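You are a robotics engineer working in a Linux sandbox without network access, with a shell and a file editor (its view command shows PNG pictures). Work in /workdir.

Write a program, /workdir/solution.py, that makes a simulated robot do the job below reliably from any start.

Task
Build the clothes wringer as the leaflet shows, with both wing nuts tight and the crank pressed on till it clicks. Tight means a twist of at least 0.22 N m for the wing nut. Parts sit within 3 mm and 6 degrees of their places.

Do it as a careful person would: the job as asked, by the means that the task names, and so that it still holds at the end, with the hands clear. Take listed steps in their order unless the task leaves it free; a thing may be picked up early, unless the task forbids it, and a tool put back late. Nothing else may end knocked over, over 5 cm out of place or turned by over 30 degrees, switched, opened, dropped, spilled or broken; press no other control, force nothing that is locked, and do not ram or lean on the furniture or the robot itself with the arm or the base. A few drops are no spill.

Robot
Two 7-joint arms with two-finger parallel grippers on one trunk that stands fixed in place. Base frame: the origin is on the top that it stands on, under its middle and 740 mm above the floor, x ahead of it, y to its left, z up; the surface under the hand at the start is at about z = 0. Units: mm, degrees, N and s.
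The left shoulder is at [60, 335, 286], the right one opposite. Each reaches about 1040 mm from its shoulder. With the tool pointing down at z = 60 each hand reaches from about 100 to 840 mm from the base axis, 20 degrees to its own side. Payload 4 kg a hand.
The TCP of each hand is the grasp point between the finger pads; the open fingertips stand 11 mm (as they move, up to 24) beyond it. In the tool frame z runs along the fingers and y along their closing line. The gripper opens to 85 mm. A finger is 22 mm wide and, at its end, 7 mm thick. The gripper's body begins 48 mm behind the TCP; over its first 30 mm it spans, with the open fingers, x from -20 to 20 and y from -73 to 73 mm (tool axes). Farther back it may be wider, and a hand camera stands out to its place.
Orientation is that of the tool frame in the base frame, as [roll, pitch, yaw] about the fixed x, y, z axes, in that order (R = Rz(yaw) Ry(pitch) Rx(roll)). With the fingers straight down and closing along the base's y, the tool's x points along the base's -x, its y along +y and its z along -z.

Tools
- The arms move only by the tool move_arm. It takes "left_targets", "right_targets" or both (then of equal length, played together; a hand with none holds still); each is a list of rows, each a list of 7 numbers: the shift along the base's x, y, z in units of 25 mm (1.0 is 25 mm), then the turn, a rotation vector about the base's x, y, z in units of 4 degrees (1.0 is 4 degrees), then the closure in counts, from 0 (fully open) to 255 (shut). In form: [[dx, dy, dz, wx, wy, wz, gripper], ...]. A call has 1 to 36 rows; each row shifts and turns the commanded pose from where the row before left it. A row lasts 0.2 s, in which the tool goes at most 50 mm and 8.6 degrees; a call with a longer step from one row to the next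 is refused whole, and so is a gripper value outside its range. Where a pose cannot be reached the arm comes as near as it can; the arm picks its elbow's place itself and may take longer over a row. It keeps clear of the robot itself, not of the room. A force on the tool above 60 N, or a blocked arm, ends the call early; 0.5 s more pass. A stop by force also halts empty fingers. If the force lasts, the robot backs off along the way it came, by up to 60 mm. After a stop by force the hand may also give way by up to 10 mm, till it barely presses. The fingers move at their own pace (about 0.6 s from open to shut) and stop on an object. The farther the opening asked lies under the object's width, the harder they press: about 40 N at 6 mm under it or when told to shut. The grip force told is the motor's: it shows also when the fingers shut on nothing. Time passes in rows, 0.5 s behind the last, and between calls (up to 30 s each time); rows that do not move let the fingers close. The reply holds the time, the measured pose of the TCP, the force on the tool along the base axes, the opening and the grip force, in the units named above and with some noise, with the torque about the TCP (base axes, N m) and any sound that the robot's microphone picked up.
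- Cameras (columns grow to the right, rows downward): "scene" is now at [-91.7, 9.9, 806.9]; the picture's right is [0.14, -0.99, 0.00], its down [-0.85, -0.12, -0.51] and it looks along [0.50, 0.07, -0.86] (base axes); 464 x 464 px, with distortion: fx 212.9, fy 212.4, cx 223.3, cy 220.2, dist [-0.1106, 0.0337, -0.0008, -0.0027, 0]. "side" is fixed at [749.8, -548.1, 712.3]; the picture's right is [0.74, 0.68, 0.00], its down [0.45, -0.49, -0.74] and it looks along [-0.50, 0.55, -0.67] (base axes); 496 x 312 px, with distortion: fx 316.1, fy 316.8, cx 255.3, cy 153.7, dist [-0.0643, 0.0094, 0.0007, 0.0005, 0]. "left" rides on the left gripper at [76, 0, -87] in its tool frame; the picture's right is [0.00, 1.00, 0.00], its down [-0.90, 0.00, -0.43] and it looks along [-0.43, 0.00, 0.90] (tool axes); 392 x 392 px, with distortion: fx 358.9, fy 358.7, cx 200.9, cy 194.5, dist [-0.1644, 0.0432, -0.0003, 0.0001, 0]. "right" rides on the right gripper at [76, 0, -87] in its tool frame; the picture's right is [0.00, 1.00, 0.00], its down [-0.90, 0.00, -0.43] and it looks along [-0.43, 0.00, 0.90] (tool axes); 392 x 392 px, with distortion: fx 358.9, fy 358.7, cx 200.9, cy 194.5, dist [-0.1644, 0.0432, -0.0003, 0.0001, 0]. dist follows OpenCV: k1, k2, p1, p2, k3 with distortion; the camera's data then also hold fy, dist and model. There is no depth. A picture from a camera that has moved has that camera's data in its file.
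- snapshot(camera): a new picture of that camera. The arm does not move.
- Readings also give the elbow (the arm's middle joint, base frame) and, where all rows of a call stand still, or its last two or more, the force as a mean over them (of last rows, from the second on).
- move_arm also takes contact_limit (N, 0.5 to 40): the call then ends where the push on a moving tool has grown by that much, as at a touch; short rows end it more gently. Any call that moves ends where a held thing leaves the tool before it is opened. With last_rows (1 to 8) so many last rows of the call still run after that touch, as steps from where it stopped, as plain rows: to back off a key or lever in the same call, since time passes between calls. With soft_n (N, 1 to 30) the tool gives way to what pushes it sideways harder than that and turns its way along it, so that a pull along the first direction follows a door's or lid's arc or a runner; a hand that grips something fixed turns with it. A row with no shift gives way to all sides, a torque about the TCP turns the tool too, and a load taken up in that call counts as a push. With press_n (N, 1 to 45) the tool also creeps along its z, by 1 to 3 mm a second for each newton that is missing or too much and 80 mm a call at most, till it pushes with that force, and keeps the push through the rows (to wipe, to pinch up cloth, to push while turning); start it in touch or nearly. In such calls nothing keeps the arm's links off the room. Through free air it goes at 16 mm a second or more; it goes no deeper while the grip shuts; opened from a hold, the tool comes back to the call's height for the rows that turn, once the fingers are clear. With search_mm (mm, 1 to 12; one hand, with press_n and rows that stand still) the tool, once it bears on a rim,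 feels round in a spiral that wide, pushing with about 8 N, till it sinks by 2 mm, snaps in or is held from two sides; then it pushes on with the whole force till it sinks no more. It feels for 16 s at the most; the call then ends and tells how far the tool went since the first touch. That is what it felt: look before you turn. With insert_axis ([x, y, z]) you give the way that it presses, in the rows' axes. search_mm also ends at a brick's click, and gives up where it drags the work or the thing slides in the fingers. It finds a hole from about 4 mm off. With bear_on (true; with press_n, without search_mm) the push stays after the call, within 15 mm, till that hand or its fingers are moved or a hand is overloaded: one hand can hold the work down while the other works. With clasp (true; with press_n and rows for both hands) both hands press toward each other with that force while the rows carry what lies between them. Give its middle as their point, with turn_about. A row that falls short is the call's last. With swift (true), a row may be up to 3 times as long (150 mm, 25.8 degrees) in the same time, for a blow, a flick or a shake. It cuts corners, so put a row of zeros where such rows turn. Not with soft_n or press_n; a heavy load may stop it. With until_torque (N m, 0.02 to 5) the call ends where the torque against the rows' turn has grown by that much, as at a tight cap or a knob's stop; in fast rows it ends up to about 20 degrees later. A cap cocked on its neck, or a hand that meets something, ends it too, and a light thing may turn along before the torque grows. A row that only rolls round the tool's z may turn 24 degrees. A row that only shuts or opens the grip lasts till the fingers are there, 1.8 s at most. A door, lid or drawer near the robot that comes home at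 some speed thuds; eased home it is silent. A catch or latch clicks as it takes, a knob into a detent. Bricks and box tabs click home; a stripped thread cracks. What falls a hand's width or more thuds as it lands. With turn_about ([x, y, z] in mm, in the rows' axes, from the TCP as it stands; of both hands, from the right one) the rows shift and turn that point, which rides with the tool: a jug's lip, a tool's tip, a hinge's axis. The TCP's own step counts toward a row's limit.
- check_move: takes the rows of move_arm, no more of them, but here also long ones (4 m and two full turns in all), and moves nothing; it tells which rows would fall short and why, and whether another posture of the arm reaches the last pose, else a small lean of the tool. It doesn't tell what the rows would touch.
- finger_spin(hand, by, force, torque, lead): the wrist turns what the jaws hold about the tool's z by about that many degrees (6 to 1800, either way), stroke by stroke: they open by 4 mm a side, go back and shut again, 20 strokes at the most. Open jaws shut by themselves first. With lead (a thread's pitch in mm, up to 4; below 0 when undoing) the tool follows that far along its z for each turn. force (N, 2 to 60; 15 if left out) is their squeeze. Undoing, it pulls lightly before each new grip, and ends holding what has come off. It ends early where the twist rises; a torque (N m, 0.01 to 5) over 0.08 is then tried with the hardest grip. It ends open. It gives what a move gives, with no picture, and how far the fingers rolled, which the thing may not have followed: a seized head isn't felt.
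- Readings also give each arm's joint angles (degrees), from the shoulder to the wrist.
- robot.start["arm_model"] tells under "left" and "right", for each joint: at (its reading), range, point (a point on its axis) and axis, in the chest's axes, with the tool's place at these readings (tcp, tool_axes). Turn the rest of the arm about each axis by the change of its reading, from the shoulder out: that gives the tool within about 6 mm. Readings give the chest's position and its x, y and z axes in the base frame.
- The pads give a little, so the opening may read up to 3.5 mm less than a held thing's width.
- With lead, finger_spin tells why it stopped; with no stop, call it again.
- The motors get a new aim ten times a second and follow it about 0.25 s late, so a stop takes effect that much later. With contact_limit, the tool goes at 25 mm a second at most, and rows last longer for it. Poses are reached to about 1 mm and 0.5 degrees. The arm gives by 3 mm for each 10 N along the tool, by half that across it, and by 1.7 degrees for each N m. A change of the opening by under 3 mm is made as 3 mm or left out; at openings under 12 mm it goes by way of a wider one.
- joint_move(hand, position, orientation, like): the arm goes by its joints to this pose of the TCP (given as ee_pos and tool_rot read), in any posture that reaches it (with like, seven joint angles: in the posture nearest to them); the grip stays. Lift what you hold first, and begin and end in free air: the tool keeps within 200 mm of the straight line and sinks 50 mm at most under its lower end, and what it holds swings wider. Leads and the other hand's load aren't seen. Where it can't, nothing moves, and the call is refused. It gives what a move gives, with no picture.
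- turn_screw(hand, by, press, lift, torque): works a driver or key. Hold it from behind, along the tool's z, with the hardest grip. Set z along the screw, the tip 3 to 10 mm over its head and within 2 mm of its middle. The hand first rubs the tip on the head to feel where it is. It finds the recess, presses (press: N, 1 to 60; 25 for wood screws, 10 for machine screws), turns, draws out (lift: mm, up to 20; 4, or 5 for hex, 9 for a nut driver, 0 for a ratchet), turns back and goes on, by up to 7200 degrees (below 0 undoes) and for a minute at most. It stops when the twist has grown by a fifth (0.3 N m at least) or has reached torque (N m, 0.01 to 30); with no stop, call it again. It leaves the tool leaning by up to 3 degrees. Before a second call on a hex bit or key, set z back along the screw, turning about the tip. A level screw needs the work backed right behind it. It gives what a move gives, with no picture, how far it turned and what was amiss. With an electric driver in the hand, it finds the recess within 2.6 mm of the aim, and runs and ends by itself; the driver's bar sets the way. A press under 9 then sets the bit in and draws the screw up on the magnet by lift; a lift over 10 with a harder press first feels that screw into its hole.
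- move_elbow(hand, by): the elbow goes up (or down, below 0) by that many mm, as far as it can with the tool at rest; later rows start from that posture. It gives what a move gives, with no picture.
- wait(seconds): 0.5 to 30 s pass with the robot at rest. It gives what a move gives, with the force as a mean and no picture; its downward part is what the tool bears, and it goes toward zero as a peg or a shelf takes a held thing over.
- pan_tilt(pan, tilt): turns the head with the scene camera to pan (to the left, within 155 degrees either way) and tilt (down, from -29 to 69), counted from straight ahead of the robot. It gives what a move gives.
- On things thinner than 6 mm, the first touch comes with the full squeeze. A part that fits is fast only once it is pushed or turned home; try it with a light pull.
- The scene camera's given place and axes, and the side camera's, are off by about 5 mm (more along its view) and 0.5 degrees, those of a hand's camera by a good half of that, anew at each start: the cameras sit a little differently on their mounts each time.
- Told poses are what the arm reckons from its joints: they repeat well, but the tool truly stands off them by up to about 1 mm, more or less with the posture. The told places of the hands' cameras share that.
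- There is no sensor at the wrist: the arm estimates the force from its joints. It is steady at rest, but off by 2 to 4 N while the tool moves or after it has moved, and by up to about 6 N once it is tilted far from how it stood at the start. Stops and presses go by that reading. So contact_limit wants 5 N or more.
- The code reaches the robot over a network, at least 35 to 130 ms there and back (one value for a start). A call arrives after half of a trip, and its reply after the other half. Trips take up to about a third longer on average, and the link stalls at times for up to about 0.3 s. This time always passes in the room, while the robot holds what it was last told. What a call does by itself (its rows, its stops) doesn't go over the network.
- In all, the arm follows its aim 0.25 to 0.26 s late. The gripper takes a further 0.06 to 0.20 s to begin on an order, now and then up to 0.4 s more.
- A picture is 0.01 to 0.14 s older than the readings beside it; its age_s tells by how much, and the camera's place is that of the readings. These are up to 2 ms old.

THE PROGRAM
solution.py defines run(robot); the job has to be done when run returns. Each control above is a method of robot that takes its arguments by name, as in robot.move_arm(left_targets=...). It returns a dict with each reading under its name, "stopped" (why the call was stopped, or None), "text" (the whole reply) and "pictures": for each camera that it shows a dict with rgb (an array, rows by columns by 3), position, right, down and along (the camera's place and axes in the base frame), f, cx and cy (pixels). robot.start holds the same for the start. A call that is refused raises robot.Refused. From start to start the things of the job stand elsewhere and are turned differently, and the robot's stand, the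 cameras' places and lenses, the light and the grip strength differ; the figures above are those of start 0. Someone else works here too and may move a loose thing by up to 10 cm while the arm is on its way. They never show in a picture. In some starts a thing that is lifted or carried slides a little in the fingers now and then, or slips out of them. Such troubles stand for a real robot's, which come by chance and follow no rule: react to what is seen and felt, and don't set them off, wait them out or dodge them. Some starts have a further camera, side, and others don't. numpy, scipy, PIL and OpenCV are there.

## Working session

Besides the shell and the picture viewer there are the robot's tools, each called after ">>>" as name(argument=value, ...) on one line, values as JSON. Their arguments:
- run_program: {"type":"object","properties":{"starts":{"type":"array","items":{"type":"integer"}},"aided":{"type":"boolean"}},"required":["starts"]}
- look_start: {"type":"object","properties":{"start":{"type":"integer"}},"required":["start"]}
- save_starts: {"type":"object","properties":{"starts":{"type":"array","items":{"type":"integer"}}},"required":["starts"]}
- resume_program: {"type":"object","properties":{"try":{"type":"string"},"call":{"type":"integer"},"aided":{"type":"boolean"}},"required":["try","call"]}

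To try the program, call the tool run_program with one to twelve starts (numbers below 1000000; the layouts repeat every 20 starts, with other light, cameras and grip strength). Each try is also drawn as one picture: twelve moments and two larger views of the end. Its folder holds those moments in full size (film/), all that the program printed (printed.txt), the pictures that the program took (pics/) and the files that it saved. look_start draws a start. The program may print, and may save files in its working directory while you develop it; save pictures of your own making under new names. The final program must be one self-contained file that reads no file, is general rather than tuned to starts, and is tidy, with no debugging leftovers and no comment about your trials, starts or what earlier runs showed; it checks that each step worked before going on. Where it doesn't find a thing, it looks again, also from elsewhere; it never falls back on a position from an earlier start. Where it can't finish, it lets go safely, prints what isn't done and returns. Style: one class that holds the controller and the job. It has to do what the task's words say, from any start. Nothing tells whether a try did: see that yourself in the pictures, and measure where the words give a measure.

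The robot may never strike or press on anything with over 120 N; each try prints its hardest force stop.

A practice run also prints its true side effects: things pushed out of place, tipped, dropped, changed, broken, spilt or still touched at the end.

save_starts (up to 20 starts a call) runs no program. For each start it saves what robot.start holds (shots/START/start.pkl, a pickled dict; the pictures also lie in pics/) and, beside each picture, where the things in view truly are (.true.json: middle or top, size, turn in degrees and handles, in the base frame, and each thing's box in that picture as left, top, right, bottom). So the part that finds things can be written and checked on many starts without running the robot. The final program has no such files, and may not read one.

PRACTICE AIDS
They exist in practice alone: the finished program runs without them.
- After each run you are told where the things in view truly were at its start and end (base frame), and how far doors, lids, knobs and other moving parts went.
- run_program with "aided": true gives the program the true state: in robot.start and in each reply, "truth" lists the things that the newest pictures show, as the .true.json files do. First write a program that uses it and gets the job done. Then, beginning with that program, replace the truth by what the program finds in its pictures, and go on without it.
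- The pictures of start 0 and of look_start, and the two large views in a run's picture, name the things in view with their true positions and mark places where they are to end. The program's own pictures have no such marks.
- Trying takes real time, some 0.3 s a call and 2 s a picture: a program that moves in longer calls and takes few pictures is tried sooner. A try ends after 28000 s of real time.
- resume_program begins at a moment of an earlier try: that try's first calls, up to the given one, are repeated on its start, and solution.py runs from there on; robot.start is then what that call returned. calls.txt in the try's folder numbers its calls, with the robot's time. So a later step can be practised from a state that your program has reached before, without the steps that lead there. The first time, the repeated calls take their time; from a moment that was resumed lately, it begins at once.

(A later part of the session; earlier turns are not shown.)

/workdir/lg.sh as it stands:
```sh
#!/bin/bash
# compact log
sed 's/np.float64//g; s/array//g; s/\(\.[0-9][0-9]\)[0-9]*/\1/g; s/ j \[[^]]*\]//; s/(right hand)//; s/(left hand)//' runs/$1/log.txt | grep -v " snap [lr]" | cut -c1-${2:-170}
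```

```bash
cd /workdir && cat src/3_vis.py
```

```text
# ---------------------------------------------------------------- pictures and fitting shapes to them

MERIT = np.array([1.0, 0.6, 0.0])  # the weights of edges and of colour


def camera_of(picture):
    camera = np.eye(4)
    camera[:3] = np.c_[picture["right"], picture["down"], picture["along"], picture["position"]]
    return camera


def make_view(picture, tool, mount, opening, table):
    """A hand camera's picture, with the poses of the tool and the camera; table is the table's tint."""
    rgb = picture["rgb"].astype(np.float32)
    tone = cv2.GaussianBlur(rgb / 255, (0, 0), 0.7)
    view = SimpleNamespace(
        rgb=rgb, tool=tool, camera=tool @ mount, blockers=[(finger_shape(round(opening)), tool)],
        tint=tint(255 * tone) - table, likenesses={}, fingers=np.zeros(rgb.shape[:2], np.float32),
        slopes=[cv2.Scharr(tone, cv2.CV_32F, *order, scale=1 / 32) for order in ((1, 0), (0, 1))],
        level=cv2.GaussianBlur(norm(tone), (0, 0), 3) + 0.25 * np.median(norm(tone)),
        focal=np.array([picture["f"], picture.get("fy", picture["f"])]),
        centre=np.array([picture["cx"], picture["cy"]]), dist=np.array(picture.get("dist", np.zeros(5)), float))
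    for solid in finger_solids(opening):
        pixels = project(view, apply(tool, solid[:, None] * 0.5 + solid * 0.5).reshape(-1, 3))
        cv2.fillConvexPoly(view.fingers, cv2.convexHull(pixels.astype(np.int32)), 1.0)
    return view


def project(view, points, camera=None):
    """Pixels of base-frame points; points outside the field of view land far outside the picture."""
    local = apply(inv(view.camera if camera is None else camera), points)
    flat = local[..., :2] / np.maximum(local[..., 2:], 1.0)
    x, y = flat[..., 0], flat[..., 1]
    k1, k2, p1, p2, k3 = view.dist
    r2 = np.minimum(x * x + y * y, 1.2)
    bent = flat * (1 + r2 * (k1 + r2 * (k2 + r2 * k3)))[..., None]
    bent += np.stack([2 * p1 * x * y + p2 * (r2 + 2 * x * x), p1 * (r2 + 2 * y * y) + 2 * p2 * x * y], -1)
    return np.clip(bent * view.focal + view.centre, -3000, 3000)


def at_height(view, pixels, z):
    """Where the rays of these pixels meet the level z."""
    matrix = np.array([[view.focal[0], 0, view.centre[0]], [0, view.focal[1], view.centre[1]], [0, 0, 1]])
    flat = cv2.undistortPoints(np.array(pixels, float).reshape(-1, 1, 2), matrix, view.dist)[:, 0]
    rays = np.c_[flat, np.ones(len(flat))] @ view.camera[:3, :3].T
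    return view.camera[:3, 3] + rays * (z - view.camera[2, 3]) / np.minimum(rays[:, 2:], -0.05)


def in_picture(view, pixels, margin=3):
    return np.all((pixels > margin) & (pixels < np.array(view.rgb.shape[1::-1]) - 1 - margin), axis=-1)


def sample(image, pixels):
    pixels = pixels.astype(np.float32)
    return cv2.remap(image, pixels[..., 0], pixels[..., 1], cv2.INTER_LINEAR, borderMode=cv2.BORDER_REPLICATE)


def hidden(shape, pose, points, eye):
    """Which of the base-frame points the shape hides from the eye."""
    back = inv(pose)
    points, eye = apply(back, points), apply(back, eye)
    result = np.zeros(len(points), bool)
    for planes in shape.planes:
        near = points @ planes[:, :3].T + planes[:, 3] + 0.15
        rise = planes[:, :3] @ eye + planes[:, 3] + 0.15 - near
        cross = -near / np.where(np.abs(rise) < 1e-9, 1e-9, rise)
        result |= np.where(rise < 0, cross, 0).max(1).clip(0) < np.where(rise >= 0, cross, 1).min(1).clip(None, 1)
    return result


def in_sight(view, points, others):
    """Which of the points are in the picture and hidden neither by the fingers nor by the other things."""
    seen = in_picture(view, project(view, points))
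    for shape, pose in [*view.blockers, *others]:
        seen[seen] = ~hidden(shape, pose, points[seen], view.camera[:3, 3])
    return seen


def seen_edges(view, shape, pose, others=()):
    """Edge points of the shape that the view shows: own-frame points, their pixels and normals in the picture."""
    sight = apply(inv(pose), view.camera[:3, 3]) - shape.point
    front_a, front_b = (sight * shape.face_a).sum(1) > 0, (sight * shape.face_b).sum(1) > 0
    index = np.flatnonzero((front_a != front_b) | (front_a & shape.sharp))
    index = index[in_sight(view, apply(pose, shape.point[index]), [(shape, pose), *others])]
    points = shape.point[index]
    pixels = project(view, apply(pose, points))
    along = project(view, apply(pose, points + shape.tangent[index])) - pixels
    keep = norm(along) > 0.25 * view.focal[0] / norm(sight[index])
    return points[keep], pixels[keep], (along[:, ::-1] * [1, -1] / norm(along)[:, None].clip(1e-6))[keep]


def edge_strength(view, pixels, normals):
    """Colour change across the given normals, less the change along the edge."""
    right, down = (sample(slope, pixels) for slope in view.slopes)
    nx, ny = normals[..., :1], normals[..., 1:]
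    return (norm(right * nx + down * ny) - 0.7 * norm(down * nx - right * ny)).clip(0)


def nearest_edges(view, pixels, normals, reach):
    """Distance along each normal to the picture's best edge within reach, and a weight for it."""
    steps = np.arange(-reach - 1, reach + 1.01, 0.5)
    strength = edge_strength(view, pixels[:, None] + steps[:, None] * normals[:, None], normals[:, None])
    strength /= sample(view.level, pixels[:, None])
    before, middle, after = strength[:, :-2], strength[:, 1:-1], strength[:, 2:]
    merit = np.where((middle >= before) & (middle > after), middle / (middle + 0.02), 0)
    best = (merit * np.exp(-0.5 * (steps[1:-1] / (0.8 * reach)) ** 2)).argmax(1)
    before, middle, after, merit = (a[np.arange(len(best)), best] for a in (before, middle, after, merit))
    fraction = 0.5 * (before - after) / np.minimum(before - 2 * middle + after, -1e-6)
    return steps[1:-1][best] + 0.5 * fraction.clip(-1, 1), merit ** 2


def fit(scene, slack, start=None, reaches=(8, 6, 4, 3, 2, 2)):
    """Finds the numbers for which scene(numbers), a list of (view, camera pose, shape, pose, other things),
    lies on the pictures' edges. slack is how far each number may be from zero."""
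    slack = np.array(slack, float)
    numbers = np.zeros(len(slack)) if start is None else np.array(start, float)
    for reach in reaches:
        marks = []
        for view, camera, shape, pose, others in scene(numbers):
            view.camera = camera
            points, pixels, normals = seen_edges(view, shape, pose, others)
            offset, weight = nearest_edges(view, pixels, normals, reach) if len(points) else (np.zeros(0),) * 2
            marks.append((points, pixels + offset[:, None] * normals, normals, weight))

        def misses(values):
            return np.concatenate([((project(view, apply(pose, points), camera) - found) * normals).sum(1)
                                   for (view, camera, _, pose, _), (points, found, normals, _)
                                   in zip(scene(values), marks)])

        weight = np.concatenate([mark[3] for mark in marks])
        miss = misses(numbers)
        slope = np.stack([(misses(numbers + 0.01 * unit) - miss) / 0.01 for unit in np.eye(len(slack))], 1)
        step = np.zeros(len(slack))
        for _ in range(5):
            trust = 0.25 * weight / (1 + ((miss + slope @ step) / (0.3 * reach)) ** 2)
            step = -np.linalg.solve(slope.T @ (slope * trust[:, None]) + np.diag(slack ** -2.0),
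                                    slope.T @ (miss * trust) + numbers / slack ** 2)
        numbers = numbers + step
    return numbers


def edge_hits(view, shape, pose, others):
    """For each of the shape's visible edge points, whether it lies on an edge of the picture."""
    _, pixels, normals = seen_edges(view, shape, pose, others)
    offset, weight = nearest_edges(view, pixels, normals, 2) if len(pixels) else (np.zeros(0),) * 2
    return (np.abs(offset) < 1.2) & (weight > 0.15)


def agreement(view, shape, pose, others=()):
    """Share of the shape's visible edges that the picture shows."""
    hits = edge_hits(view, shape, pose, others)
    return hits.sum() / max(len(hits), 16)


def tint(rgb):
    """Logarithms of red over green, of blue over green and of green."""
    red, green, blue = np.moveaxis(np.log(rgb + 4), -1, 0)
    return np.stack([red - green, blue - green, green], -1)


def nearness(tints, anchors):
    return np.max([np.exp(-0.5 * (((tints - anchor) / (0.06, 0.08, 0.35)) ** 2).sum(-1)) for anchor in anchors], axis=0)


def commonest_tint(rgb):
    tints = tint(cv2.GaussianBlur(rgb.astype(np.float32), (0, 0), 1.5)).reshape(-1, 3)
    commonest = np.median(tints, axis=0)
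    for _ in range(10):
        commonest = np.average(tints, axis=0, weights=nearness(tints, [commonest]))
    return commonest


def likeness(view, colours):
    """For each pixel, how surely it has one of these tints, which are counted from the table's."""
    if id(colours) not in view.likenesses:
        wanted = nearness(view.tint, colours)
        share = wanted / (wanted + nearness(view.tint, WOOD) + 0.03)
        view.likenesses[id(colours)] = (share * (view.fingers < 0.5)).astype(np.float32)
    return view.likenesses[id(colours)]


def evidence(views, part, pose, others):
    """The shares of the part's visible edges and of its colour that the pictures show at this pose, and the number
    of these edge points."""
    core = apply(pose, part.core)
    hits = np.concatenate([edge_hits(view, part, pose, others) for view in views])
    tints = np.concatenate([
        sample(likeness(view, part.colours), project(view, core[None]))[0, in_sight(view, core, others)]
        for view in views])
    return np.array([hits.sum() / max(len(hits), 30), tints.sum() / max(len(tints), 20), max(len(hits), 30)])


def outline_match(view, like, rest, points):
    """How well the likeness fills the outline and stays out of its surroundings; points are rows of rest.points."""
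    pixels = project(view, points)
    seen = in_picture(view, pixels) & (sample(view.fingers, pixels) < 0.5)
    value = sample(like, pixels) * seen
    on, off = rest.on, ~rest.on
    return (value[:, on].sum(1) / np.maximum(seen[:, on].sum(1), 0.8 * on.sum())
            - 0.7 * value[:, off].sum(1) / np.maximum(seen[:, off].sum(1), 1))


def refine(views, shape, pose, slack, others=(), reaches=(8, 6, 4, 3, 2, 2)):
    """The pose near the given one that fits the pictures best."""
    return about(pose, fit(lambda n: [(v, v.camera, shape, about(pose, n), others) for v in views], slack,
                           reaches=reaches))


def best_pose(views, part, starts, slack, others, twins=()):
    """The pose near any of the starts that the pictures bear out best. Given several pictures, the best poses are
    also shaken out of any false fit, and tried with the twins, turns that leave the outline much the same."""
    def polished(start):
        pose = start @ nudge(fit(lambda n: [(v, v.camera, part, start @ nudge(n), others) for v in views], slack))
        edges, colour, count = evidence(views, part, pose, others)
        return ((edges - 0.5) * count / usual + MERIT[1] * colour
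                + 0.06 * (pose[2, :3] @ part.rests[0].pose[2, :3] > 0.9)), pose

    usual = evidence(views, part, starts[0], others)[2]
    rng, ranking = np.random.default_rng(0), [polished(start) for start in starts]
    for _ in range(3 if len(views) > 1 else 0):
        ranking = sorted(ranking, key=lambda entry: -entry[0])[:4]
        ranking += [polished(pose @ change) for _, pose in ranking
                    for change in [*twins, *map(nudge, rng.normal(0, slack, (4, 6)))]]
    return max(ranking, key=lambda entry: entry[0])[1]


def make_thing(name, pose, odd=False):
    """A loose part; odd means that it leans on something or can roll."""
    part = PARTS[name]
    return SimpleNamespace(name=name, part=part, pose=pose, odd=odd, middle=apply(pose, part.core.mean(0)),
                           rest=max(part.rests, key=lambda rest: rest.pose[2, :3] @ pose[2, :3]))


def tilt_slack(thing):
    return 120 / thing.part.radius if thing.odd or thing.part is CRANK else 0.2


def settled(thing):
    """The thing's pose without any tilt that the way it rests does not allow."""
    if thing.odd:
        return thing.pose
    yaw = heading((thing.pose @ inv(thing.rest.pose))[:3, 0])
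    return shift(*thing.pose[:3, 3]) @ turn(Z, yaw) @ shift(*-thing.rest.pose[:3, 3]) @ thing.rest.pose


def relocate(views, thing, others, moves=((0, 0, 0),), sink=1.0):
    """Renews a loose thing's pose, trying it at each of the moves; gives how well the last picture agrees.
    A small thing's height shows poorly, so it is drawn toward the nearest floor."""
    tilt = tilt_slack(thing)
    poses = [refine(views, thing.part, shift(*move) @ settled(thing), [3, 3, sink, tilt, tilt, 4], others)
             for move in moves]
    thing.pose = max(poses, key=lambda pose: sum(agreement(view, thing.part, pose, others) for view in views))
    if len(views) > 1 and thing.part.radius < 30:
        errors = LEVELS - apply(thing.pose, thing.part.corners)[:, 2].min()
        weights, sight = np.exp(-errors ** 2 / 2), (views[-1].camera - thing.pose)[:3, 3]
        thing.pose = shift(*sight / sight[2] * 0.8 * (errors @ weights) / (weights.sum() + 0.02)) @ thing.pose
    return agreement(views[-1], thing.part, thing.pose, others)


def guesses(view, like, rest, pixel, floor):
    """The poses near a pixel at which the outline matches best: for each fitting turn one, or a row of three."""
    centre = at_height(view, [pixel], floor + rest.middle[2])[0]
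    steps = np.linspace(-1, 1, 5 if rest.radius < 60 else 9) * (2 + 0.15 * rest.radius)
    shifts = np.array([centre + (a, b, 0) for a in steps for b in steps])
    yaws = np.linspace(0, 360, int(24 + 0.4 * rest.radius) // 2 * 2, endpoint=False)
    turned = [turn(Z, yaw) @ shift(*-rest.middle) for yaw in yaws]
    points = np.array([apply(t, rest.points) for t in turned])[:, None] + shifts[:, None]
    match = outline_match(view, like, rest, points.reshape(-1, OUTLINE_POINTS, 3)).reshape(len(yaws), -1)
    best = match.max(1)
    peaks = np.flatnonzero((best >= np.roll(best, 1)) & (best > np.roll(best, -1)))
    return [(best[i], shift(*shifts[match[i].argmax()]) @ turned[i] @ rest.pose @ shift(along), rest)
            for i in peaks[np.argsort(-best[peaks])][:5] for along in ((0,) if rest.radius < 60 else (0, -8, 8))]


def search(view, name, others, floor, near=None):
    """Sightings of a part that lies loose at about this height, anywhere or near a point; the others are known."""
    part = PARTS[name]
    like = likeness(view, part.colours).copy()
    for pixels in (project(view, apply(pose, shape.point)) for shape, pose in others if shape is LEAFLET):
        if in_picture(view, pixels).any():
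            cv2.fillConvexPoly(like, cv2.convexHull(pixels[norm(pixels) < 3000].astype(np.int32)), 0.0)
    size = 0.55 * part.radius * view.focal[0] / max(view.camera[2, 3] - floor, 100)
    mass = cv2.GaussianBlur(cv2.resize(like, None, fx=0.5, fy=0.5, interpolation=cv2.INTER_AREA), (0, 0), size / 2)
    rows, columns = np.nonzero((mass == cv2.dilate(mass, np.ones((9, 9)))) & (mass > 0.05))
    pixels = 2 * np.c_[columns, rows][np.argsort(-mass[rows, columns])] + 0.5
    if len(pixels):
        points = at_height(view, pixels, floor + 17)
        close = near is None or norm((points - near)[:, :2]) < 35 + 0.4 * part.radius
        pixels = pixels[in_sight(view, points, others) & close]
    sightings = []
    for pixel in pixels[:10]:
        options = [guess for rest in part.rests for guess in guesses(view, like, rest, pixel, floor)]
        for match, pose, rest in options:
            if match > max(0.2, *(0.6 * option[0] for option in options)):
                thing = make_thing(name, refine([view], part, pose, [4, 4, 1, 0.3, 0.3, 8], reaches=(6, 4, 3, 2, 2)))
                points = apply(thing.pose @ inv(rest.pose), rest.points)
                match = (agreement(view, part, thing.pose, others)
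                         + 0.6 * outline_match(view, like, rest, points[None])[0])
                shown = in_sight(view, points[rest.on], others).mean()
                thing.score = match * min(shown + 0.15, 1) + 0.1 * (len(part.rests) > 1 and rest is part.rests[0])
                sightings.append(thing)
    return sorted(sightings, key=lambda sighting: -sighting.score)


def triangulated(views, eye, thing):
    """A sighting moved along the line from the eye, and a long one pitched, till its outline fits all the views."""
    sight = (eye - thing.middle) / norm(eye - thing.middle)
    pitches = (0, 6, -6, 14, -14, 24, -24, 36, -36) if thing.part.radius > 60 else (0,)
    poses = [shift(*thing.middle + distance * sight) @ turn(level(thing.pose)[:3, 1], pitch)
             @ shift(*-thing.middle) @ thing.pose for pitch in pitches for distance in range(-24, 25, 3)]
    points = np.array([apply(pose @ inv(thing.rest.pose), thing.rest.points) for pose in poses])
    return poses[np.argmax(sum(outline_match(view, likeness(view, thing.part.colours), thing.rest, points)
                               for view in views))]


def righted(name, pose):
    """Of the poses at which the part looks the same, the most upright."""
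    twins = range(0, 360, 1) if "roller" in name else (0, 180) if "block" in name else (0,)
    return max((pose @ turn(X, roll) for roll in twins), key=lambda twin: twin[2, 2])


def locate(views, name, others, floors, near):
    """The loose part near a point, however it lies, from pictures taken from several sides; None if it is not there."""
    part, starts = PARTS[name], []
    for view, floor in product(views, floors):
        for thing in search(view, name, others, floor, near)[:8]:
            starts += [thing.pose, triangulated(views, view.camera[:3, 3], thing)]
    starts = sorted(starts, key=lambda pose: -evidence(views, part, pose, others) @ MERIT)[:30]
    if not starts:
        return None
    tilt = 3 + 200 / part.radius
    flip = shift(z=np.ptp(part.corners[:, 2]) + 2 * part.corners[:, 2].min()) @ turn(X, 180)
    pose = best_pose(views, part, starts, [2 + part.radius / 40, 2, 2, tilt, tilt / 1.5, tilt / 1.5], others, [flip])
    thing = make_thing(name, righted(name, pose))
    thing.shown = evidence(views, part, pose, others)  #DEV
    askew = norm(apply(settled(thing), part.corners) - apply(thing.pose, part.corners)).max()
    thing.odd = askew > 1.8 or part is NUT and thing.rest is not part.rests[0]
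    shown = evidence(views, part, pose, others)
    return thing if shown @ MERIT > 0.8 and shown[2] > 0.25 * evidence(views, part, pose, ())[2] else None


def track_frame(views, frame, built):
    """The pose of the frame, which stood at this one and may have been pushed; built lists its (part, place)s."""
    def fitted(pose):
        return [(part, pose @ place) for part, place in built]

    def match(view, pose):
        points = apply(frame, FRAME.core)
        bare = ~np.any([hidden(*other, points, view.camera[:3, 3]) for other in fitted(frame)]
                       + [points[:, 2] < 0], axis=0)
        pixels = project(view, apply(pose, FRAME.core[bare]) + shifts[:, None])
        seen = in_picture(view, pixels) & (sample(view.fingers, pixels) < 0.5)
        return ((sample(likeness(view, FRAME.colours), pixels) - 0.4) * seen).sum(1)

    shifts, starts = np.array(list(product(range(-114, 115, 6), range(-114, 115, 6), [0]))), []
    for turned in (frame @ turn(Z, yaw) for yaw in range(-32, 33, 4)):
        matches = sum(match(view, turned) for view in views)
        starts.append((matches.max(), shift(*shifts[matches.argmax()]) @ turned))
    starts = [frame] + [start for _, start in sorted(starts, key=lambda entry: -entry[0])[:3]]
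    poses = [refine(views, FRAME, start, [4, 4, 0.01, 0.01, 0.01, 3], fitted(start)) for start in starts]
    shown = [evidence(views, FRAME, pose, fitted(pose))[0] for pose in poses]
    return poses[np.argmax(shown)] if max(shown) > 0.45 else None


def find_leaflet(views):
    """The leaflet's stand as a list of one obstacle: a wide pale face whose foot is turned to the robot."""
    grid = np.stack(np.meshgrid(np.arange(100, 700, 4 / 3), np.arange(-700, 700, 4.0), 0, indexing="ij"), -1)[:, :, 0]
    pale = np.full(grid.shape[:2], np.nan, np.float32)
    for view in views:
        pixels = project(view, grid)
        seen = in_picture(view, pixels) & (sample(view.fingers, pixels) < 0.5)
        pale[seen] = np.fmax(pale, sample(likeness(view, PAPER), pixels))[seen]
    band = cv2.blur(np.nan_to_num(pale, nan=0.4), (105, 15))
    rise = band[15:] - 0.7 * band[:-15]
    row, column = np.unravel_index(rise.argmax(), rise.shape)
    return [(LEAFLET, shift(*grid[row + 7, column]))] if rise.max() > 0.5 else []


def in_hand(view, part, held, others=()):
    """The part's pose in the tool's frame, near the given one: it can sink and tip between the pads."""
    axes = shift(z=15) @ turn(Y, np.degrees(np.arctan2(-view.tool[2, 0], -view.tool[2, 2])))

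    def moved(six):
        return axes @ nudge(six) @ inv(axes) @ held
    return moved(fit(lambda six: [(view, view.camera, part, view.tool @ moved(six), others)],
                     [0.8, 0.3, 3, 0.3, 2, 0.4], reaches=(12, 10, 8, 6, 4, 3, 2, 2)))
```

```bash
cd /workdir && cat src/0_dev.py; cat dev/judge.py; head -20 dev/e049.txt; python3 dev/judge.py dev/e049.txt; cat dev/t_len.py; ls runs | tail -40
```

```text
import pickle as _pk, time as _t, os as _os
np.set_printoptions(precision=2, suppress=True, linewidth=200)
def log(*a):
    with open('log.txt', 'a') as f: f.write(' '.join(' '.join(map(str,a)).split()).replace('[ ','[')+'\n')
class Spy:
    """numbers the calls, logs them and keeps the truth"""
    def __init__(s, r, n=0):
        s.r = r; s.start = r.start; s.Refused = r.Refused; s.n = n; s.truth = r.start.get('truth'); s.t0=_t.time(); s.quiet=False; s.seen={}; s.fuse=None
    def __getattr__(s, name):
        def f(**k):
            s.n += 1
            if name == 'move_arm' and s.fuse is not None and _W.load and 'contact_limit' not in k:
                rows = k[_W.hand + '_targets']
                if s.fuse < len(rows):
                    del rows[s.fuse + 4:]
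                    for r in rows[s.fuse:]: r[6] = max(r[6] - 50, 0)
                    rows.append([0] * 6 + [rows[-1][6]]); del rows[36:]; s.fuse = None; s.seen = {}; log('INJECTED DROP')
                else: s.fuse -= len(rows)
            try: o = getattr(s.r, name)(**k)
            except s.Refused as e: s.n -= 1; log('REFUSED', name, e); raise
            if name == 'snapshot':
                s.truth = o.get('truth'); s.pic = o['pictures'][k['camera']]
                for t in s.truth or []: s.seen[t['name'], tuple(np.round(np.array(t['centre'])/15))] = t
                log(f'#{s.n} snap', k['camera'])
            elif name == 'check_move': log(f'#{s.n} check', o['text'])
            else:
                h = k.get('hand') or ('left' if 'left_targets' in k else 'right')
                opt = {a: b for a, b in k.items() if 'targets' not in a and a != 'hand' and name != 'joint_move'}
                extra = [l for l in o['text'].split('\n') if l and not l.startswith(('time','left_','right_','chest','head','left joints','right joints','stopped')) and name!='move_elbow']
                log(f"#{s.n} t{o['time']:.0f}/{_t.time()-s.t0:.0f} {name if name!='move_arm' else len(k[h+'_targets'])} {h[0]}", opt or '', np.array(o[h+'_ee_pos']), np.array(o[h+'_tool_rot']), 'F', np.array(o.get(h+'_mean force', o[h+'_contact_force'])), 'T', np.array(o[h+'_torque']), 'o', o[h+'_opening'], o[h+'_grip_force'], 'j', np.round(o[h+'_joint angles']).astype(int), (o['stopped'] or '')[:110], extra or '')
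            return o
        return f
def overlay(view, items, tag, others=(), scale=2):
    im = cv2.resize(view.rgb.clip(0, 255).astype(np.uint8), None, fx=scale, fy=scale, interpolation=cv2.INTER_CUBIC)
    for i, (shape, pose) in enumerate(items):
        for q in seen_edges(view, shape, pose, items[:i] + items[i+1:] + list(others))[1]:
            cv2.circle(im, tuple(int(round(x)) for x in (q + 0.5) * scale - 0.5), 1, (0, 255, 255) if i else (255, 0, 255), -1)
    cv2.imwrite(tag + '.jpg', im[::-1, ::-1, ::-1])
    _pk.dump(dict(rgb=view.rgb.astype(np.uint8), tool=view.tool, camera=view.camera, focal=view.focal, centre=view.centre, dist=view.dist, poses=[p for _, p in items],
                  opening=_W.reading('opening'), table=tint(255*cv2.GaussianBlur(view.rgb/255,(0,0),0.7))[9,9]-view.tint[9,9], truth=_W.robot.truth, frame=_W.frames.get(_W.hand), nbuilt=len(_W.built), hand=_W.hand), open(tag + '.pkl', 'wb'))
def overlays(views, name, pose, tag, near):
    tag = f'o{_W.robot.n:03d}_{tag}'; ims = []
    for view in views:
        im = cv2.resize(view.rgb.clip(0, 255).astype(np.uint8), None, fx=1.5, fy=1.5, interpolation=cv2.INTER_CUBIC)
        for q in seen_edges(view, PARTS[name], pose, _W.assembly())[1]: im[tuple(np.round((q[::-1] + 0.5) * 1.5 - 0.5).astype(int))] = (255, 0, 255)
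        ims.append(im[::-1, ::-1, ::-1])
    cv2.imwrite(tag + '.jpg', np.hstack(ims))
    _pk.dump(dict(views=[dict(rgb=v.rgb.astype(np.uint8), tool=v.tool, camera=v.camera, focal=v.focal, centre=v.centre, dist=v.dist, opening=_W.reading('opening'), table=_W.table[_W.hand], poses=[]) for v in views],
                  name=name, pose=pose, near=near, truth=_W.robot.truth, frame=_W.frames[_W.hand], nbuilt=len(_W.built), fixtures=[p for _, p in _W.fixtures[len(ROBOT):]]), open(tag + '.mv', 'wb'))
def keep(w, tag):
    d = {k: v for k, v in vars(w).items() if k not in ('robot', 'state', 'todo', 'built', 'loose', 'fixtures', 'latest')}
    d['done'] = len(w.built); d['leaflet'] = [p for _, p in w.fixtures[len(ROBOT):]]
    d['latest'] = {h: SimpleNamespace(rgb=np.zeros(v.rgb.shape, np.uint8), focal=v.focal, centre=v.centre, dist=v.dist) for h, v in w.latest.items()}
    d['loose'] = [(t.name, t.pose, t.odd) for t in w.loose]
    _pk.dump(d, open(f'state_{w.robot.n}.pkl', 'wb')); log('==== KEEP', tag, w.robot.n)
def restore(w, path):
    d = _pk.load(open(path, 'rb')); n = d.pop('done')
    w.todo = STEPS[n:]; w.built = [(s.part, s.seat) for s in STEPS[:n]]; w.fixtures = ROBOT + [(LEAFLET, p) for p in d.pop('leaflet')]
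    w.loose = [make_thing(*t) for t in d.pop('loose')]
    w.clicked = False; vars(w).update(d); w.robot.n = int(path.split('_')[-1][:-4])
def truly(w, name, pose):
    ts = [t for t in (w.robot.truth or []) if t['name'].replace('wringer ', '') in ([name] if name else PARTS) and (name or 'frame' not in t['name'])]
    if not ts: return ''
    t = min(ts, key=lambda t: norm((true_pose(t) - pose)[:3, 3]))
    return f"TRUE {t['centre']} y{t['yaw']} t{t['tilt']} d{pose[:3, :3].T @ (true_pose(t) - pose)[:3, 3]}"
def dev_run(robot):
    global _W
    import traceback
    robot = Spy(robot)
    if RESUME:
        w = _W = Wringer.__new__(Wringer); w.robot = robot; restore(w, RESUME)
        w.state = robot.r.wait(seconds=0.5); robot.n += 1
    else: w = _W = Wringer(robot)
    try: w.build()
    except Exception: log(traceback.format_exc()); print(traceback.format_exc())
    log('END', w.state['time'])
def true_pose(t):
    n = t['name']; P = shift(*t['centre']) @ turn(Z, t['yaw'])
    if n == 'wringer frame': return P @ shift(z=-101)
    if n == 'drip pan': return P @ shift(z=-11)
    if 'block' in n: return P
    if n == 'crank roller': return P @ turn(Z, 90) @ shift(x=-18)
    if n == 'top roller': return P @ turn(Z, 90)
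    if n == 'leaf spring': return P @ shift(z=-9)
    if n == 'top bar': return P @ shift(z=-8)
    if n == 'wing nut': return P @ turn(X, t['tilt']) @ shift(z=-11.5)
    if n == 'wringer crank': return P @ turn(Z, -90) @ turn(X, 90) @ shift(-35, 0, 24)
    return P
# usage: judge.py file ; lines: start frame(x y yaw) then parts x y z yaw separated by ';' in truth order
import sys, numpy as np
names=['pan','bear','pres','bear','pres','croll','troll','spring','bar','nut','nut','crank']
for line in open(sys.argv[1]):
    if not line.strip(): continue
    s,rest=line.split(':'); rows=[list(map(float,r.split())) for r in rest.split(';')]
    fx,fy,fyaw=rows[0]; P=np.array(rows[1:])
    # frame pose from its own rounded truth, refined with the nuts (they sit on the studs)
    def loc(yaw,c):
        a=np.radians(yaw); R=np.array([[np.cos(a),np.sin(a)],[-np.sin(a),np.cos(a)]]); return (P[:,:2]-c)@R.T
    d=P[9,:2]-P[10,:2]; yaw=np.degrees(np.arctan2(d[1],d[0]))-np.degrees(np.arctan2(36,190)); yaw=fyaw+((yaw-fyaw+90)%180-90)
    c=(np.array([fx,fy])+P[9,:2]+P[10,:2])/3
    L=loc(yaw,c); L*=np.sign(L[11,0])
    want={'pan':(0,0,26),'bear':(95,0,56),'pres':(95,0,132),'croll':(18,0,73),'troll':(0,0,112.5),'spring':(0,0,154.5),'bar':(0,0,174),'nut':(95,18,193),'crank':(163.2,0,49)}
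    out=[]
    for n,l,p in zip(names,L,P):
        w=np.array(want[n],float)
        if n in('bear','pres','nut'): w[:2]*=np.sign(l[0])
        e=np.r_[l,p[2]]-w; out.append((n,np.linalg.norm(e),e))
    worst=max(out,key=lambda o:o[1])
    print(s,'worst %s %.1f'%worst[:2],'| crank',np.round(out[-1][2],1),'croll',np.round(out[5][2],1),'troll',np.round(out[6][2],1),'pan',np.round(out[0][2],1),'crank yaw',round((P[11,3]-yaw-90+90)%180-90))
600: 385 102 -4; 386 101 26 176; 291 108 56 -4; 291 108 132 176; 480 94 56 -4; 480 95 132 176; 404 101 73 -94; 386 102 112 86; 386 101 154 -4; 385 102 174 176; 289 90 193 -54; 481 113 193 131; 548 91 49 87
603: 343 42 -97; 344 41 26 83; 355 136 56 -97; 331 -53 132 -97; 330 -52 56 -97; 355 135 132 83; 341 24 73 172; 343 42 112 -8; 344 41 154 -98; 344 43 174 83; 349 -55 193 -71; 338 138 193 -170; 321 -120 49 171
607: 371 28 -85; 371 29 26 96; 380 -66 56 95; 362 123 132 -85; 362 122 56 -85; 380 -66 132 -85; 369 45 73 5; 370 29 112 5; 371 28 155 95; 370 29 174 95; 397 -65 193 -85; 344 121 193 25; 357 190 49 5
612: 424 120 -167; 425 120 26 -167; 332 98 56 -167; 332 98 132 13; 517 141 56 13; 517 142 132 13; 442 124 73 -77; 425 121 112 -77; 424 119 154 13; 424 120 174 -167; 512 159 193 -56; 336 81 193 172; 584 157 49 -79
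614: 396 21 -94; 397 22 26 86; 389 -73 56 86; 389 -73 132 86; 403 115 56 -94; 403 117 132 -94; 397 39 73 -5; 395 21 112 -5; 396 24 154 86; 395 22 174 86; 406 -75 193 -99; 385 117 193 18; 409 184 49 170
616: 361 -64 -94; 361 -65 26 86; 354 -158 56 86; 354 -158 132 86; 369 31 56 -94; 369 32 132 86; 362 -46 73 -5; 361 -61 112 -5; 361 -63 154 85; 361 -63 174 85; 350 32 193 8; 371 -160 193 97; 374 99 49 176
618: 378 22 -87; 379 22 26 93; 383 -72 56 93; 383 -72 132 93; 374 117 56 -87; 374 117 132 -87; 377 40 73 2; 377 23 112 3; 379 22 154 93; 379 21 174 93; 355 116 193 19; 401 -72 193 -74; 371 185 49 178
619: 388 -16 -102; 388 -15 26 78; 369 -109 56 79; 369 -109 132 78; 408 76 56 78; 407 77 132 78; 391 1 73 -12; 387 -14 112 -12; 389 -15 154 79; 388 -15 174 78; 389 80 193 -81; 386 -113 193 96; 420 143 49 176
621: 327 132 101; 328 132 26 101; 308 225 56 -79; 346 38 133 -79; 345 39 56 -79; 309 224 132 -79; 331 114 73 -169; 328 132 113 11; 328 130 155 102; 327 133 174 -79; 291 222 193 -55; 364 42 193 -76; 358 -29 49 -169
625: 349 118 -92; 349 118 26 88; 352 213 56 -92; 345 23 132 88; 345 23 56 -92; 352 213 132 -92; 348 101 73 178; 350 117 113 -2; 348 118 155 -92; 349 119 174 -92; 363 22 193 -56; 334 213 193 44; 341 -44 49 177
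628: 331 -4 -82; 331 -3 26 98; 344 -98 56 98; 344 -99 132 -82; 318 90 56 98; 318 89 132 -82; 334 -22 73 -172; 331 -4 112 8; 330 -5 155 98; 330 -5 174 98; 300 87 193 -44; 362 -96 193 -71; 352 -166 49 -173
630: 324 -6 -89; 325 -6 26 91; 322 89 56 -89; 323 89 132 -89; 325 -101 56 91; 325 -101 132 91; 324 -24 73 -180; 324 -5 112 1; 325 -6 154 91; 324 -6 174 91; 343 -101 193 -90; 305 88 193 -64; 325 -169 49 179
600 worst spring 1.3 | crank [0.1 0.4 0. ] croll [1.  0.6 0. ] troll [ 1.   0.4 -0.5] pan [ 1.  -0.6  0. ] crank yaw 1
603 worst bar 1.5 | crank [-0.  -1.1  0. ] croll [-0.2 -0.   0. ] troll [-0.3 -0.4 -0.5] pan [0.6 0.7 0. ] crank yaw -2
607 worst troll 1.3 | crank [-0.6 -1.   0. ] croll [-0.9  0.1  0. ] troll [ 1.1  0.6 -0.5] pan [ 1.  -0.4  0. ] crank yaw 0
612 worst troll 1.5 | crank [ 1.  -0.4  0. ] croll [ 0.4 -0.2  0. ] troll [ 1.2  0.7 -0.5] pan [ 1.  -0.2  0. ] crank yaw -2
614 worst spring 3.1 | crank [ 0.3 -0.5  0. ] croll [0.  0.1 0. ] troll [-0.1  0.7 -0.5] pan [ 1.1 -1.3  0. ] crank yaw -6
616 worst troll 3.1 | crank [ 0.3 -0.5  0. ] croll [0.  0.1 0. ] troll [ 3.  -0.1 -0.5] pan [-1.  -0.4  0. ] crank yaw 0
618 worst crank 1.6 | crank [-0.1 -1.6  0. ] croll [0.  0.1 0. ] troll [ 1.1  0.9 -0.5] pan [-0.1 -1.   0. ] crank yaw -5
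619 worst troll 2.5 | crank [-0.6  0.4  0. ] croll [-0.4  0.2  0. ] troll [ 2.2  1.1 -0.5] pan [ 1.4 -0.1  0. ] crank yaw 8
621 worst spring 2.2 | crank [ 0.7 -1.6  0. ] croll [0.4 0.1 0. ] troll [0.1 0.7 0.5] pan [0.1 0.7 0. ] crank yaw 0
625 worst crank 2.2 | crank [-1.4 -1.8  0. ] croll [-1.3 -0.1  0. ] troll [0.6 1.4 0.5] pan [-0.3  0.3  0. ] crank yaw -1
628 worst crank 1.7 | crank [-0.2 -1.7  0. ] croll [-0.1  0.5  0. ] troll [-0.3  0.  -0.5] pan [-1.3  0.2  0. ] crank yaw -1
630 worst troll 1.4 | crank [-0.5 -0.8  0. ] croll [-0.3 -0.2  0. ] troll [-1.3  0.  -0.5] pan [-0.3  1.   0. ] crank yaw -2
# measures a part against the frame in every picture of a final-build run: t_len.py RUN fx fy yaw stepindex from to
import sys; name=sys.argv[1]; fx,fy,fyaw=map(float,sys.argv[2:5]); k,lo,hi=map(int,sys.argv[5:8])
exec(open('/workdir/dev/rep.py').read())
np.set_printoptions(suppress=True,precision=1,linewidth=200)
class Run2(Run):
    def __init__(s,name,F):
        s.D=f'runs/{name}/pics/'
        s.fs=sorted([f for f in glob.glob(s.D+'*.png') if not f.split('/')[-1].startswith('000')],key=lambda f:int(f.split('/')[-1].split('_')[0]))
        s.table={h:commonest_tint(pic([f for f in s.fs if h in f][0])['rgb']) for h in SIDE}; s.M={h:NOMINAL for h in SIDE}; s.F0={}
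        for h in SIDE:
            cal=[v for v in (s.view(f) for f in s.fs[5:19] if h in f) if abs(v.tool[2,3]-300)<3 and norm(lean_of(v.tool))<2 and norm(v.tool[:2,3]-F[:2,3])<60][:3]
            pads=make_shape(pad_solids(85.2)); bare=[SimpleNamespace(**{**vars(v),'blockers':[]}) for v in cal]
            un=lambda n:(NOMINAL@nudge(n[3:]),about(F,[*n[:2],0,0,0,n[2]]))
            sc=lambda n:[(v,v.tool@un(n)[0],FRAME,un(n)[1],()) for v in cal]+[(v,v.tool@un(n)[0],pads,v.tool,()) for v in bare]
            s.M[h],s.F0[h]=un(fit(sc,[6,6,3,2,2.5,3.5,.2,.2,.2],reaches=(20,16,12,8,6,4,3,2,2)))
R=Run2(name,shift(fx,fy,0)@turn(Z,fyaw)); st=STEPS[k]
for f in R.fs:
    i=int(f.split('/')[-1].split('_')[0]); h=f.split('_')[-1][:-4]
    if not lo<=i<=hi: continue
    v=R.view(f); F=R.F0[h]; others=[(s.part,F@s.seat) for s in STEPS[:k+1]]
    if len(seen_edges(v,FRAME,F,others)[0])<150 or len(seen_edges(v,st.part,F@st.seat,[(FRAME,F)])[0])<40: continue
    G=refine([v],FRAME,F,[1.5,1.5,.7,.1,.1,.3],others,(8,6,4,3,2,2)); o=[(FRAME,G)]+[(s.part,G@s.seat) for s in STEPS[:k]]
    ps=[refine([v],st.part,G@st.seat@shift(x),[2,1,.3,.3,.3,.5],o) for x in (-3,0,3)]; p=max(ps,key=lambda p:agreement(v,st.part,p,o))
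    if agreement(v,st.part,p,o)>0.45: print(i,h[0],round(agreement(v,FRAME,G,others),2),round(agreement(v,st.part,p,o),2),six_of(inv(G@st.seat)@p)[:3],flush=True)
038_start400
038_start402
039_start401
039_start409
040_start500
040_start507
041_start507
042_start507
043_start507
044_start507
045_start503
045_start521
046_start502
046_start504
046_start505
046_start506
046_start508
046_start509
046_start510
046_start511
046_start513
046_start515
046_start517
046_start527
047_start509
047_start510
048_start510
048_start601
049_start600
049_start603
049_start607
049_start612
049_start614
049_start616
049_start618
049_start619
049_start621
049_start625
049_start628
049_start630
```

```bash
cd /workdir && for r in 048_start510 048_start601; do echo == $r; ./lg.sh $r 260 | grep -v "^#" | awk '/KEEP/{p=($0 ~ /drip pan|top roller|leaf spring|crank roller/)} p' ; done
```

```text
== 048_start510
==== KEEP drip pan 72
inspect drip pan [279.64 192.91 4.35] 180 [0. 0.01 1. ] False [0.76 0.87 1404. ] TRUE [280.0, 193.0, 15.0] y0.0 t0 d[-0.36 -0.09 -0.35]
plan drip pan 0.36 right 0.0 ((0.08), 0) 0 lean [-0.38 -9.91 0. ] [10. 0.11 -0. ] w 58 -180 -89
near [-0.58 0.91 -0.16] [279.06 193.82 4.19] [0.02 -0.01 89.98] 0.81 TRUE [280.0, 193.0, 15.0] y0.0 t0 d[-0.94 0.82 -0.19]
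near [-0.49 -0.08 -0.29] [278.57 193.74 3.9 ] [0.04 0.02 89.95] 0.59 TRUE [280.0, 193.0, 15.0] y0.0 t0 d[-1.43 0.73 0.1 ]
held [0.64 0.93 1.26 -0.09 -0.05 -0.4 ] seen [0.88 0.8 0.09 -0.13 -0.6 -0.34] 0.57 0.58 TRUE [280.0, 194.0, 15.0] y0.0 t0 d[-1.55 -0.12 0.1 ]
watch 1.09 0.42 0.53 TRUE [253.0, -6.0, 270.0] y91.0 t0 d[-0.38 0.31 -0.17]
frame [0.32 0.03 -0.02 0. 0. -0. ] [(0.81)]
watch SLID 1.24 0.45 0.61 TRUE [322.0, -4.0, 42.0] y90.0 t0 d[-0.53 1.16 0.09]
frame [0.39 -0.23 0.02 -0. 0. 0.01] [(0.82), (0.76)]
POKE drip pan [0. 0.] -0.03
SEATED drip pan 3 True 1.5 [-1.29 -0.66 0.11 -1.45 -0.12 -0.28] [0.83 0.91] TRUE [324.0, -5.0, 26.0] y90.0 t0 d[0.77 1.74 -0.12]
==== KEEP crank roller 240
inspect crank roller [261.93 341.62 23.56] 0 [-0. 0. 1.] False [0.8 0.9 987. ] TRUE [280.0, 341.0, 24.0] y-90.0 t90 d[0.07 -0.62 0.45]
plan crank roller 1.15 left 0.01 ((0.04), 0) 0 lean [0.17 20.24 -0. ] [20. 0.26 -0. ] w 40 0 -89
near [0.33 -0.33 0.89] [262.26 341.29 24.45] [-0.03 0. 89.97] 0.77 TRUE [280.0, 341.0, 24.0] y-90.0 t90 d[-0.26 -0.29 -0.45]
near [0.1 -0.2 0.11] [262.36 341.09 24.55] [-0.01 0.02 89.98] 0.72 TRUE [280.0, 341.0, 24.0] y-90.0 t90 d[-0.36 -0.09 -0.55]
held [0.17 -0.03 0.03 0.08 -0.16 0.12] seen [0.14 -0.02 0.47 0.08 -0.18 0.12] 0.72 0.73 TRUE [280.0, 341.0, 24.0] y-90.0 t90 d[-0.55 -0.51 -0.55]
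watch 0.57 0.71 0.72 TRUE [254.0, -24.0, 277.0] y-179.0 t90 d[-1.02 1.16 -0.62]
frame [0.7 0.03 -0.04 -0. 0. -0.03] [(0.79)]
watch 0.65 0.82 0.83 TRUE [324.0, -24.0, 100.0] y-179.0 t90 d[-0.77 0.33 -0.94]
frame [0.95 0. -0. 0.01 0. 0.02] [(0.79), (0.84)]
POKE crank roller [0. 0.] 1.22
SEATED crank roller 3 True 0.7 [0.42 0.49 -0.09 -3.43 0.15 0.1 ] [0.82 0.89] TRUE [324.0, -25.0, 73.0] y-179.0 t90 d[0.72 -0.16 0.5 ]
==== KEEP top roller 293
inspect top roller [264.57 271.68 23.55] -180 [-0. -0. 1.] False [0.85 0.95 839. ] TRUE [265.0, 271.0, 24.0] y-90.0 t90 d[-0.43 0.68 0.45]
plan top roller 0.42 right 0.0 ((0.01), 0) 0 lean [0.12 -10. 0. ] [10. 0.11 -0. ] w 40 -180 -89
near [-0.39 0.27 0.04] [264.18 271.95 23.59] [-0. 0. 90.] 0.93 TRUE [265.0, 271.0, 24.0] y-90.0 t90 d[-0.82 0.95 0.41]
near [0.07 0.31 0.43] [264.25 272.26 24.02] [-0.02 0. 89.97] 0.78 TRUE [265.0, 271.0, 24.0] y-90.0 t90 d[-0.75 1.26 -0.02]
held [2.54 0.29 0.92 0.19 -0.07 -0.03] seen [2.5 0.27 1.37 0.18 -0.15 0. ] 0.78 0.76 TRUE [265.0, 272.0, 24.0] y-90.0 t90 d[0.38 1.54 -0.02]
watch 0.31 0.79 0.77 TRUE [253.0, -9.0, 277.0] y1.0 t90 d[2.18 1.08 0.1 ]
frame [0.54 0.11 -0.07 0. 0.01 0.03] [(0.77)]
watch 0.58 0.74 0.72 TRUE [324.0, -8.0, 182.0] y1.0 t90 d[1.96 1.58 -0.08]
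frame [0.54 -0.27 0.12 0. 0. 0.03] [(0.8), (0.81)]
POKE top roller [0. 0.] 0.4
SEATED top roller 3 True 1.5 [1.27 -0.77 -0.26 -0.95 -0. 0.07] [0.85 0.96] TRUE [323.0, -8.0, 112.0] y1.0 t90 d[1.13 0.63 -0.11]
==== KEEP leaf spring 475
inspect leaf spring [281.8 -374.7 5.08] 179 [0. 0.03 1. ] False [0.9 0.94 740. ] TRUE [282.0, -376.0, 13.0] y0.0 t0 d[-0.21 1.27 -1.12]
plan leaf spring 0.39 right 0.04 ((0.00), 0) 0 lean [-1.64 10.11 0. ] [-10. -0.11 0. ] w 26 179 -89
near [0.06 0.24 -0.11] [281.86 -374.46 4.97] [-0. 0. 90.] 0.99 TRUE [282.0, -376.0, 13.0] y0.0 t0 d[-0.15 1.54 -0.97]
near [-1.14 0.15 -1.79] [280.73 -374.31 3.18] [0.05 -0. 89.95] 0.96 TRUE [282.0, -376.0, 13.0] y0.0 t0 d[-1.29 1.68 0.82]
held [1.24 0.07 0.75 -0.47 -0.17 0. ] seen [1.32 0.06 0.42 -0.46 -0.44 0.02] 0.87 0.96 TRUE [282.0, -374.0, 13.0] y0.0 t0 d[-1.48 1.14 0.82]
watch 0.22 0.92 0.93 TRUE [253.0, -6.0, 270.0] y91.0 t0 d[-0.1 1.09 0.49]
frame [-0.05 0.16 0.01 0. -0. 0.01] [(0.75)]
watch 0.3 0.82 0.84 TRUE [323.0, -5.0, 187.0] y91.0 t0 d[-0.81 0.69 0.75]
frame [0.12 -0.13 -0.11 0. 0. 0.1 ] [(0.77), (0.83)]
POKE leaf spring [0. 0.] -0.7
SEATED leaf spring 3 True 1.1 [-0.99 0.24 -0.41 -2.43 0.14 -0.1 ] [0.86 0.92] TRUE [325.0, -5.0, 154.0] y91.0 t2 d[0.68 1.29 0.17]
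== 048_start601
==== KEEP drip pan 69
inspect drip pan [280.02 342.01 4.53] 180 [0.01 -0. 1. ] False [0.82 0.88 1407. ] TRUE [280.0, 343.0, 15.0] y0.0 t0 d[0.01 -0.98 -0.53]
plan drip pan 0.98 left 0.0 ((0.08), 0) 0 lean [0.3 10.37 -0. ] [-9.81 -1.93 0. ] w 58 0 101
near [0.89 0.53 -0.7 ] [280.9 342.55 3.82] [-0. -0.01 89.99] 0.82 TRUE [280.0, 343.0, 15.0] y0.0 t0 d[0.91 -0.45 0.18]
near [0.03 0.09 -0.66] [280.93 342.64 3.17] [-0.08 -0.08 89.89] 0.58 TRUE [280.0, 343.0, 15.0] y0.0 t0 d[0.93 -0.36 0.84]
held [0.18 -0.15 -1.15 -0.26 0.15 0.16] seen [0.58 0.17 -3.79 -0.27 -0.9 0.25] 0.46 0.66 TRUE [280.0, 343.0, 15.0] y0.0 t0 d[1.77 -0.45 0.84]
watch 3.32 0.53 0.64 TRUE [259.0, 118.0, 273.0] y101.0 t0 d[0.76 1.18 0.95]
frame [-0.34 0.14 -0.04 0. -0. -0.02] [(0.8)]
watch 1.6 0.55 0.66 TRUE [327.0, 131.0, 43.0] y102.0 t0 d[0.87 0.03 0.87]
frame [-0.23 0.38 -0.26 0. -0. -0.01] [(0.79), (0.94)]
POKE drip pan [0. 0.] 0.01
SEATED drip pan 3 True 1.7 [1.32 -1. -0.41 -0.58 -0.33 0.3 ] [0.88 0.9 ] TRUE [327.0, 131.0, 26.0] y101.0 t0 d[-0.6 1.2 0.15]
==== KEEP crank roller 232
inspect crank roller [262.3 490.67 24.44] 0 [-0. -0.01 1. ] False [0.82 0.9 981. ] TRUE [280.0, 491.0, 24.0] y-90.0 t90 d[-0.3 0.33 -0.44]
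plan crank roller 0.71 left 0.0 ((0.02), 0) 0 lean [-0.42 10.05 0. ] [9.81 1.93 -0. ] w 40 0 -79
near [0.21 -0.63 0.08] [262.51 490.05 24.52] [-0.02 0. 89.98] 0.84 TRUE [280.0, 491.0, 24.0] y-90.0 t90 d[-0.51 0.95 -0.52]
near [0.47 0.22 -0.48] [262.98 490.26 24.04] [-0.03 -0. 89.97] 0.9 TRUE [280.0, 491.0, 24.0] y-90.0 t90 d[-0.99 0.73 -0.04]
held [-0.54 -0.1 0.01 -0.16 0.13 0.02] seen [-0.54 -0.1 0.07 -0.16 0.09 0.02] 0.98 0.99 TRUE [280.0, 490.0, 24.0] y-90.0 t90 d[-0.98 0.02 -0.04]
watch 0.2 0.98 0.98 TRUE [399.0, 129.0, 275.0] y-169.0 t90 d[-1.66 0.56 -1. ]
frame [0.15 0.01 0.11 -0. 0. 0.06] [(0.81)]
watch 0.09 0.97 0.97 TRUE [331.0, 114.0, 100.0] y-169.0 t90 d[-0.94 1.11 0.16]
frame [0.17 0.03 -0.07 0. 0. 0.05] [(0.82), (0.87)]
POKE crank roller [0. 0.] 1.14
SEATED crank roller 3 True 0.8 [-0.08 0.8 -0.15 -3.7 -0.04 0.11] [0.84 0.89] TRUE [332.0, 115.0, 73.0] y-169.0 t90 d[-1.13 1.39 0.46]
==== KEEP top roller 277
inspect top roller [265.14 419.85 24.03] 0 [0.01 0. 1. ] False [0.9 0.96 850. ] TRUE [265.0, 421.0, 24.0] y-90.0 t90 d[-0.14 1.15 -0.03]
plan top roller 0.75 left 0.0 ((0.01), 0) 0 lean [0.26 9.63 -0. ] [-9.81 -1.93 0. ] w 40 0 101
near [-0.03 0.08 -0.17] [265.11 419.92 23.86] [-0.01 -0. 89.99] 0.96 TRUE [265.0, 421.0, 24.0] y-90.0 t90 d[-0.11 1.08 0.14]
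near [0.58 0.11 -0.86] [265.69 420.03 23. ] [-0.02 -0. 89.98] 0.83 TRUE [265.0, 421.0, 24.0] y-90.0 t90 d[-0.69 0.97 1. ]
held [1.46 -0.05 -0.29 0.01 -0.05 0.15] seen [1.48 -0.06 -0.8 0.01 -0.02 0.15] 0.8 0.78 TRUE [265.0, 421.0, 24.0] y-90.0 t90 d[0.52 0.96 1. ]
watch 0.18 0.78 0.79 TRUE [258.0, 120.0, 278.0] y11.0 t89 d[1.3 -1.15 1.13]
frame [-0.39 -0. -0.09 -0. -0.01 0.02] [(0.89)]
watch 0.26 0.76 0.75 TRUE [326.0, 134.0, 182.0] y11.0 t90 d[1.17 -0.45 0.84]
frame [-0.41 -0.01 -0.11 -0. -0.01 0.02] [(0.89), (0.9)]
POKE top roller [0. 0.] -0.15
SEATED top roller 3 True 2.0 [-1.76 -0.78 -0.43 0.64 -0.49 0.23] [0.89 0.95] TRUE [326.0, 134.0, 112.0] y11.0 t90 d[-1.16 0.7 -0.08]
==== KEEP leaf spring 442
inspect leaf spring [279.87 -219.31 3.5 ] 180 [0. 0.01 1. ] False [0.95 0.92 706. ] TRUE [280.0, -219.0, 13.0] y0.0 t0 d[-0.13 -0.31 0.5 ]
plan leaf spring 0.29 left 0.07 ((0.00), 0) 0 lean [-0.53 -9.83 0. ] [-9.81 -1.93 0. ] w 26 -180 101
near [-1.94 -0.59 0.16] [277.93 -219.91 3.66] [0.01 0. 89.99] 0.97 TRUE [280.0, -219.0, 13.0] y0.0 t0 d[-2.06 -0.91 0.34]
near [-0.06 0.08 -0.55] [277.87 -219.83 3.11] [0.01 0. 89.99] 0.98 TRUE [280.0, -219.0, 13.0] y0.0 t0 d[-2.13 -0.83 0.89]
held [1.11 -0.05 0.96 -0.01 -0.16 -0.09] seen [1.06 -0.06 0.01 -0.02 -0.05 -0.08] 0.87 0.9 TRUE [280.0, -219.0, 13.0] y0.0 t0 d[-1.84 -1.24 0.89]
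watch 0.28 0.95 0.96 TRUE [259.0, 119.0, 270.0] y-79.0 t1 d[0.1 -1.55 0.72]
frame [-0.2 -0.02 -0.01 -0. -0. 0.03] [(0.89)]
watch 0.38 0.92 0.91 TRUE [327.0, 132.0, 186.0] y-79.0 t0 d[0.14 -0.92 0.53]
frame [-0.17 0.09 -0.15 0. -0. 0.06] [(0.87), (0.89)]
POKE leaf spring [0. 0.] -0.29
SEATED leaf spring 3 True 1.2 [-1.17 0.27 0.14 -2.54 -0.43 -0.19] [0.88 0.93] TRUE [328.0, 133.0, 154.0] y-79.0 t2 d[-0.67 1.81 -0.49]
```

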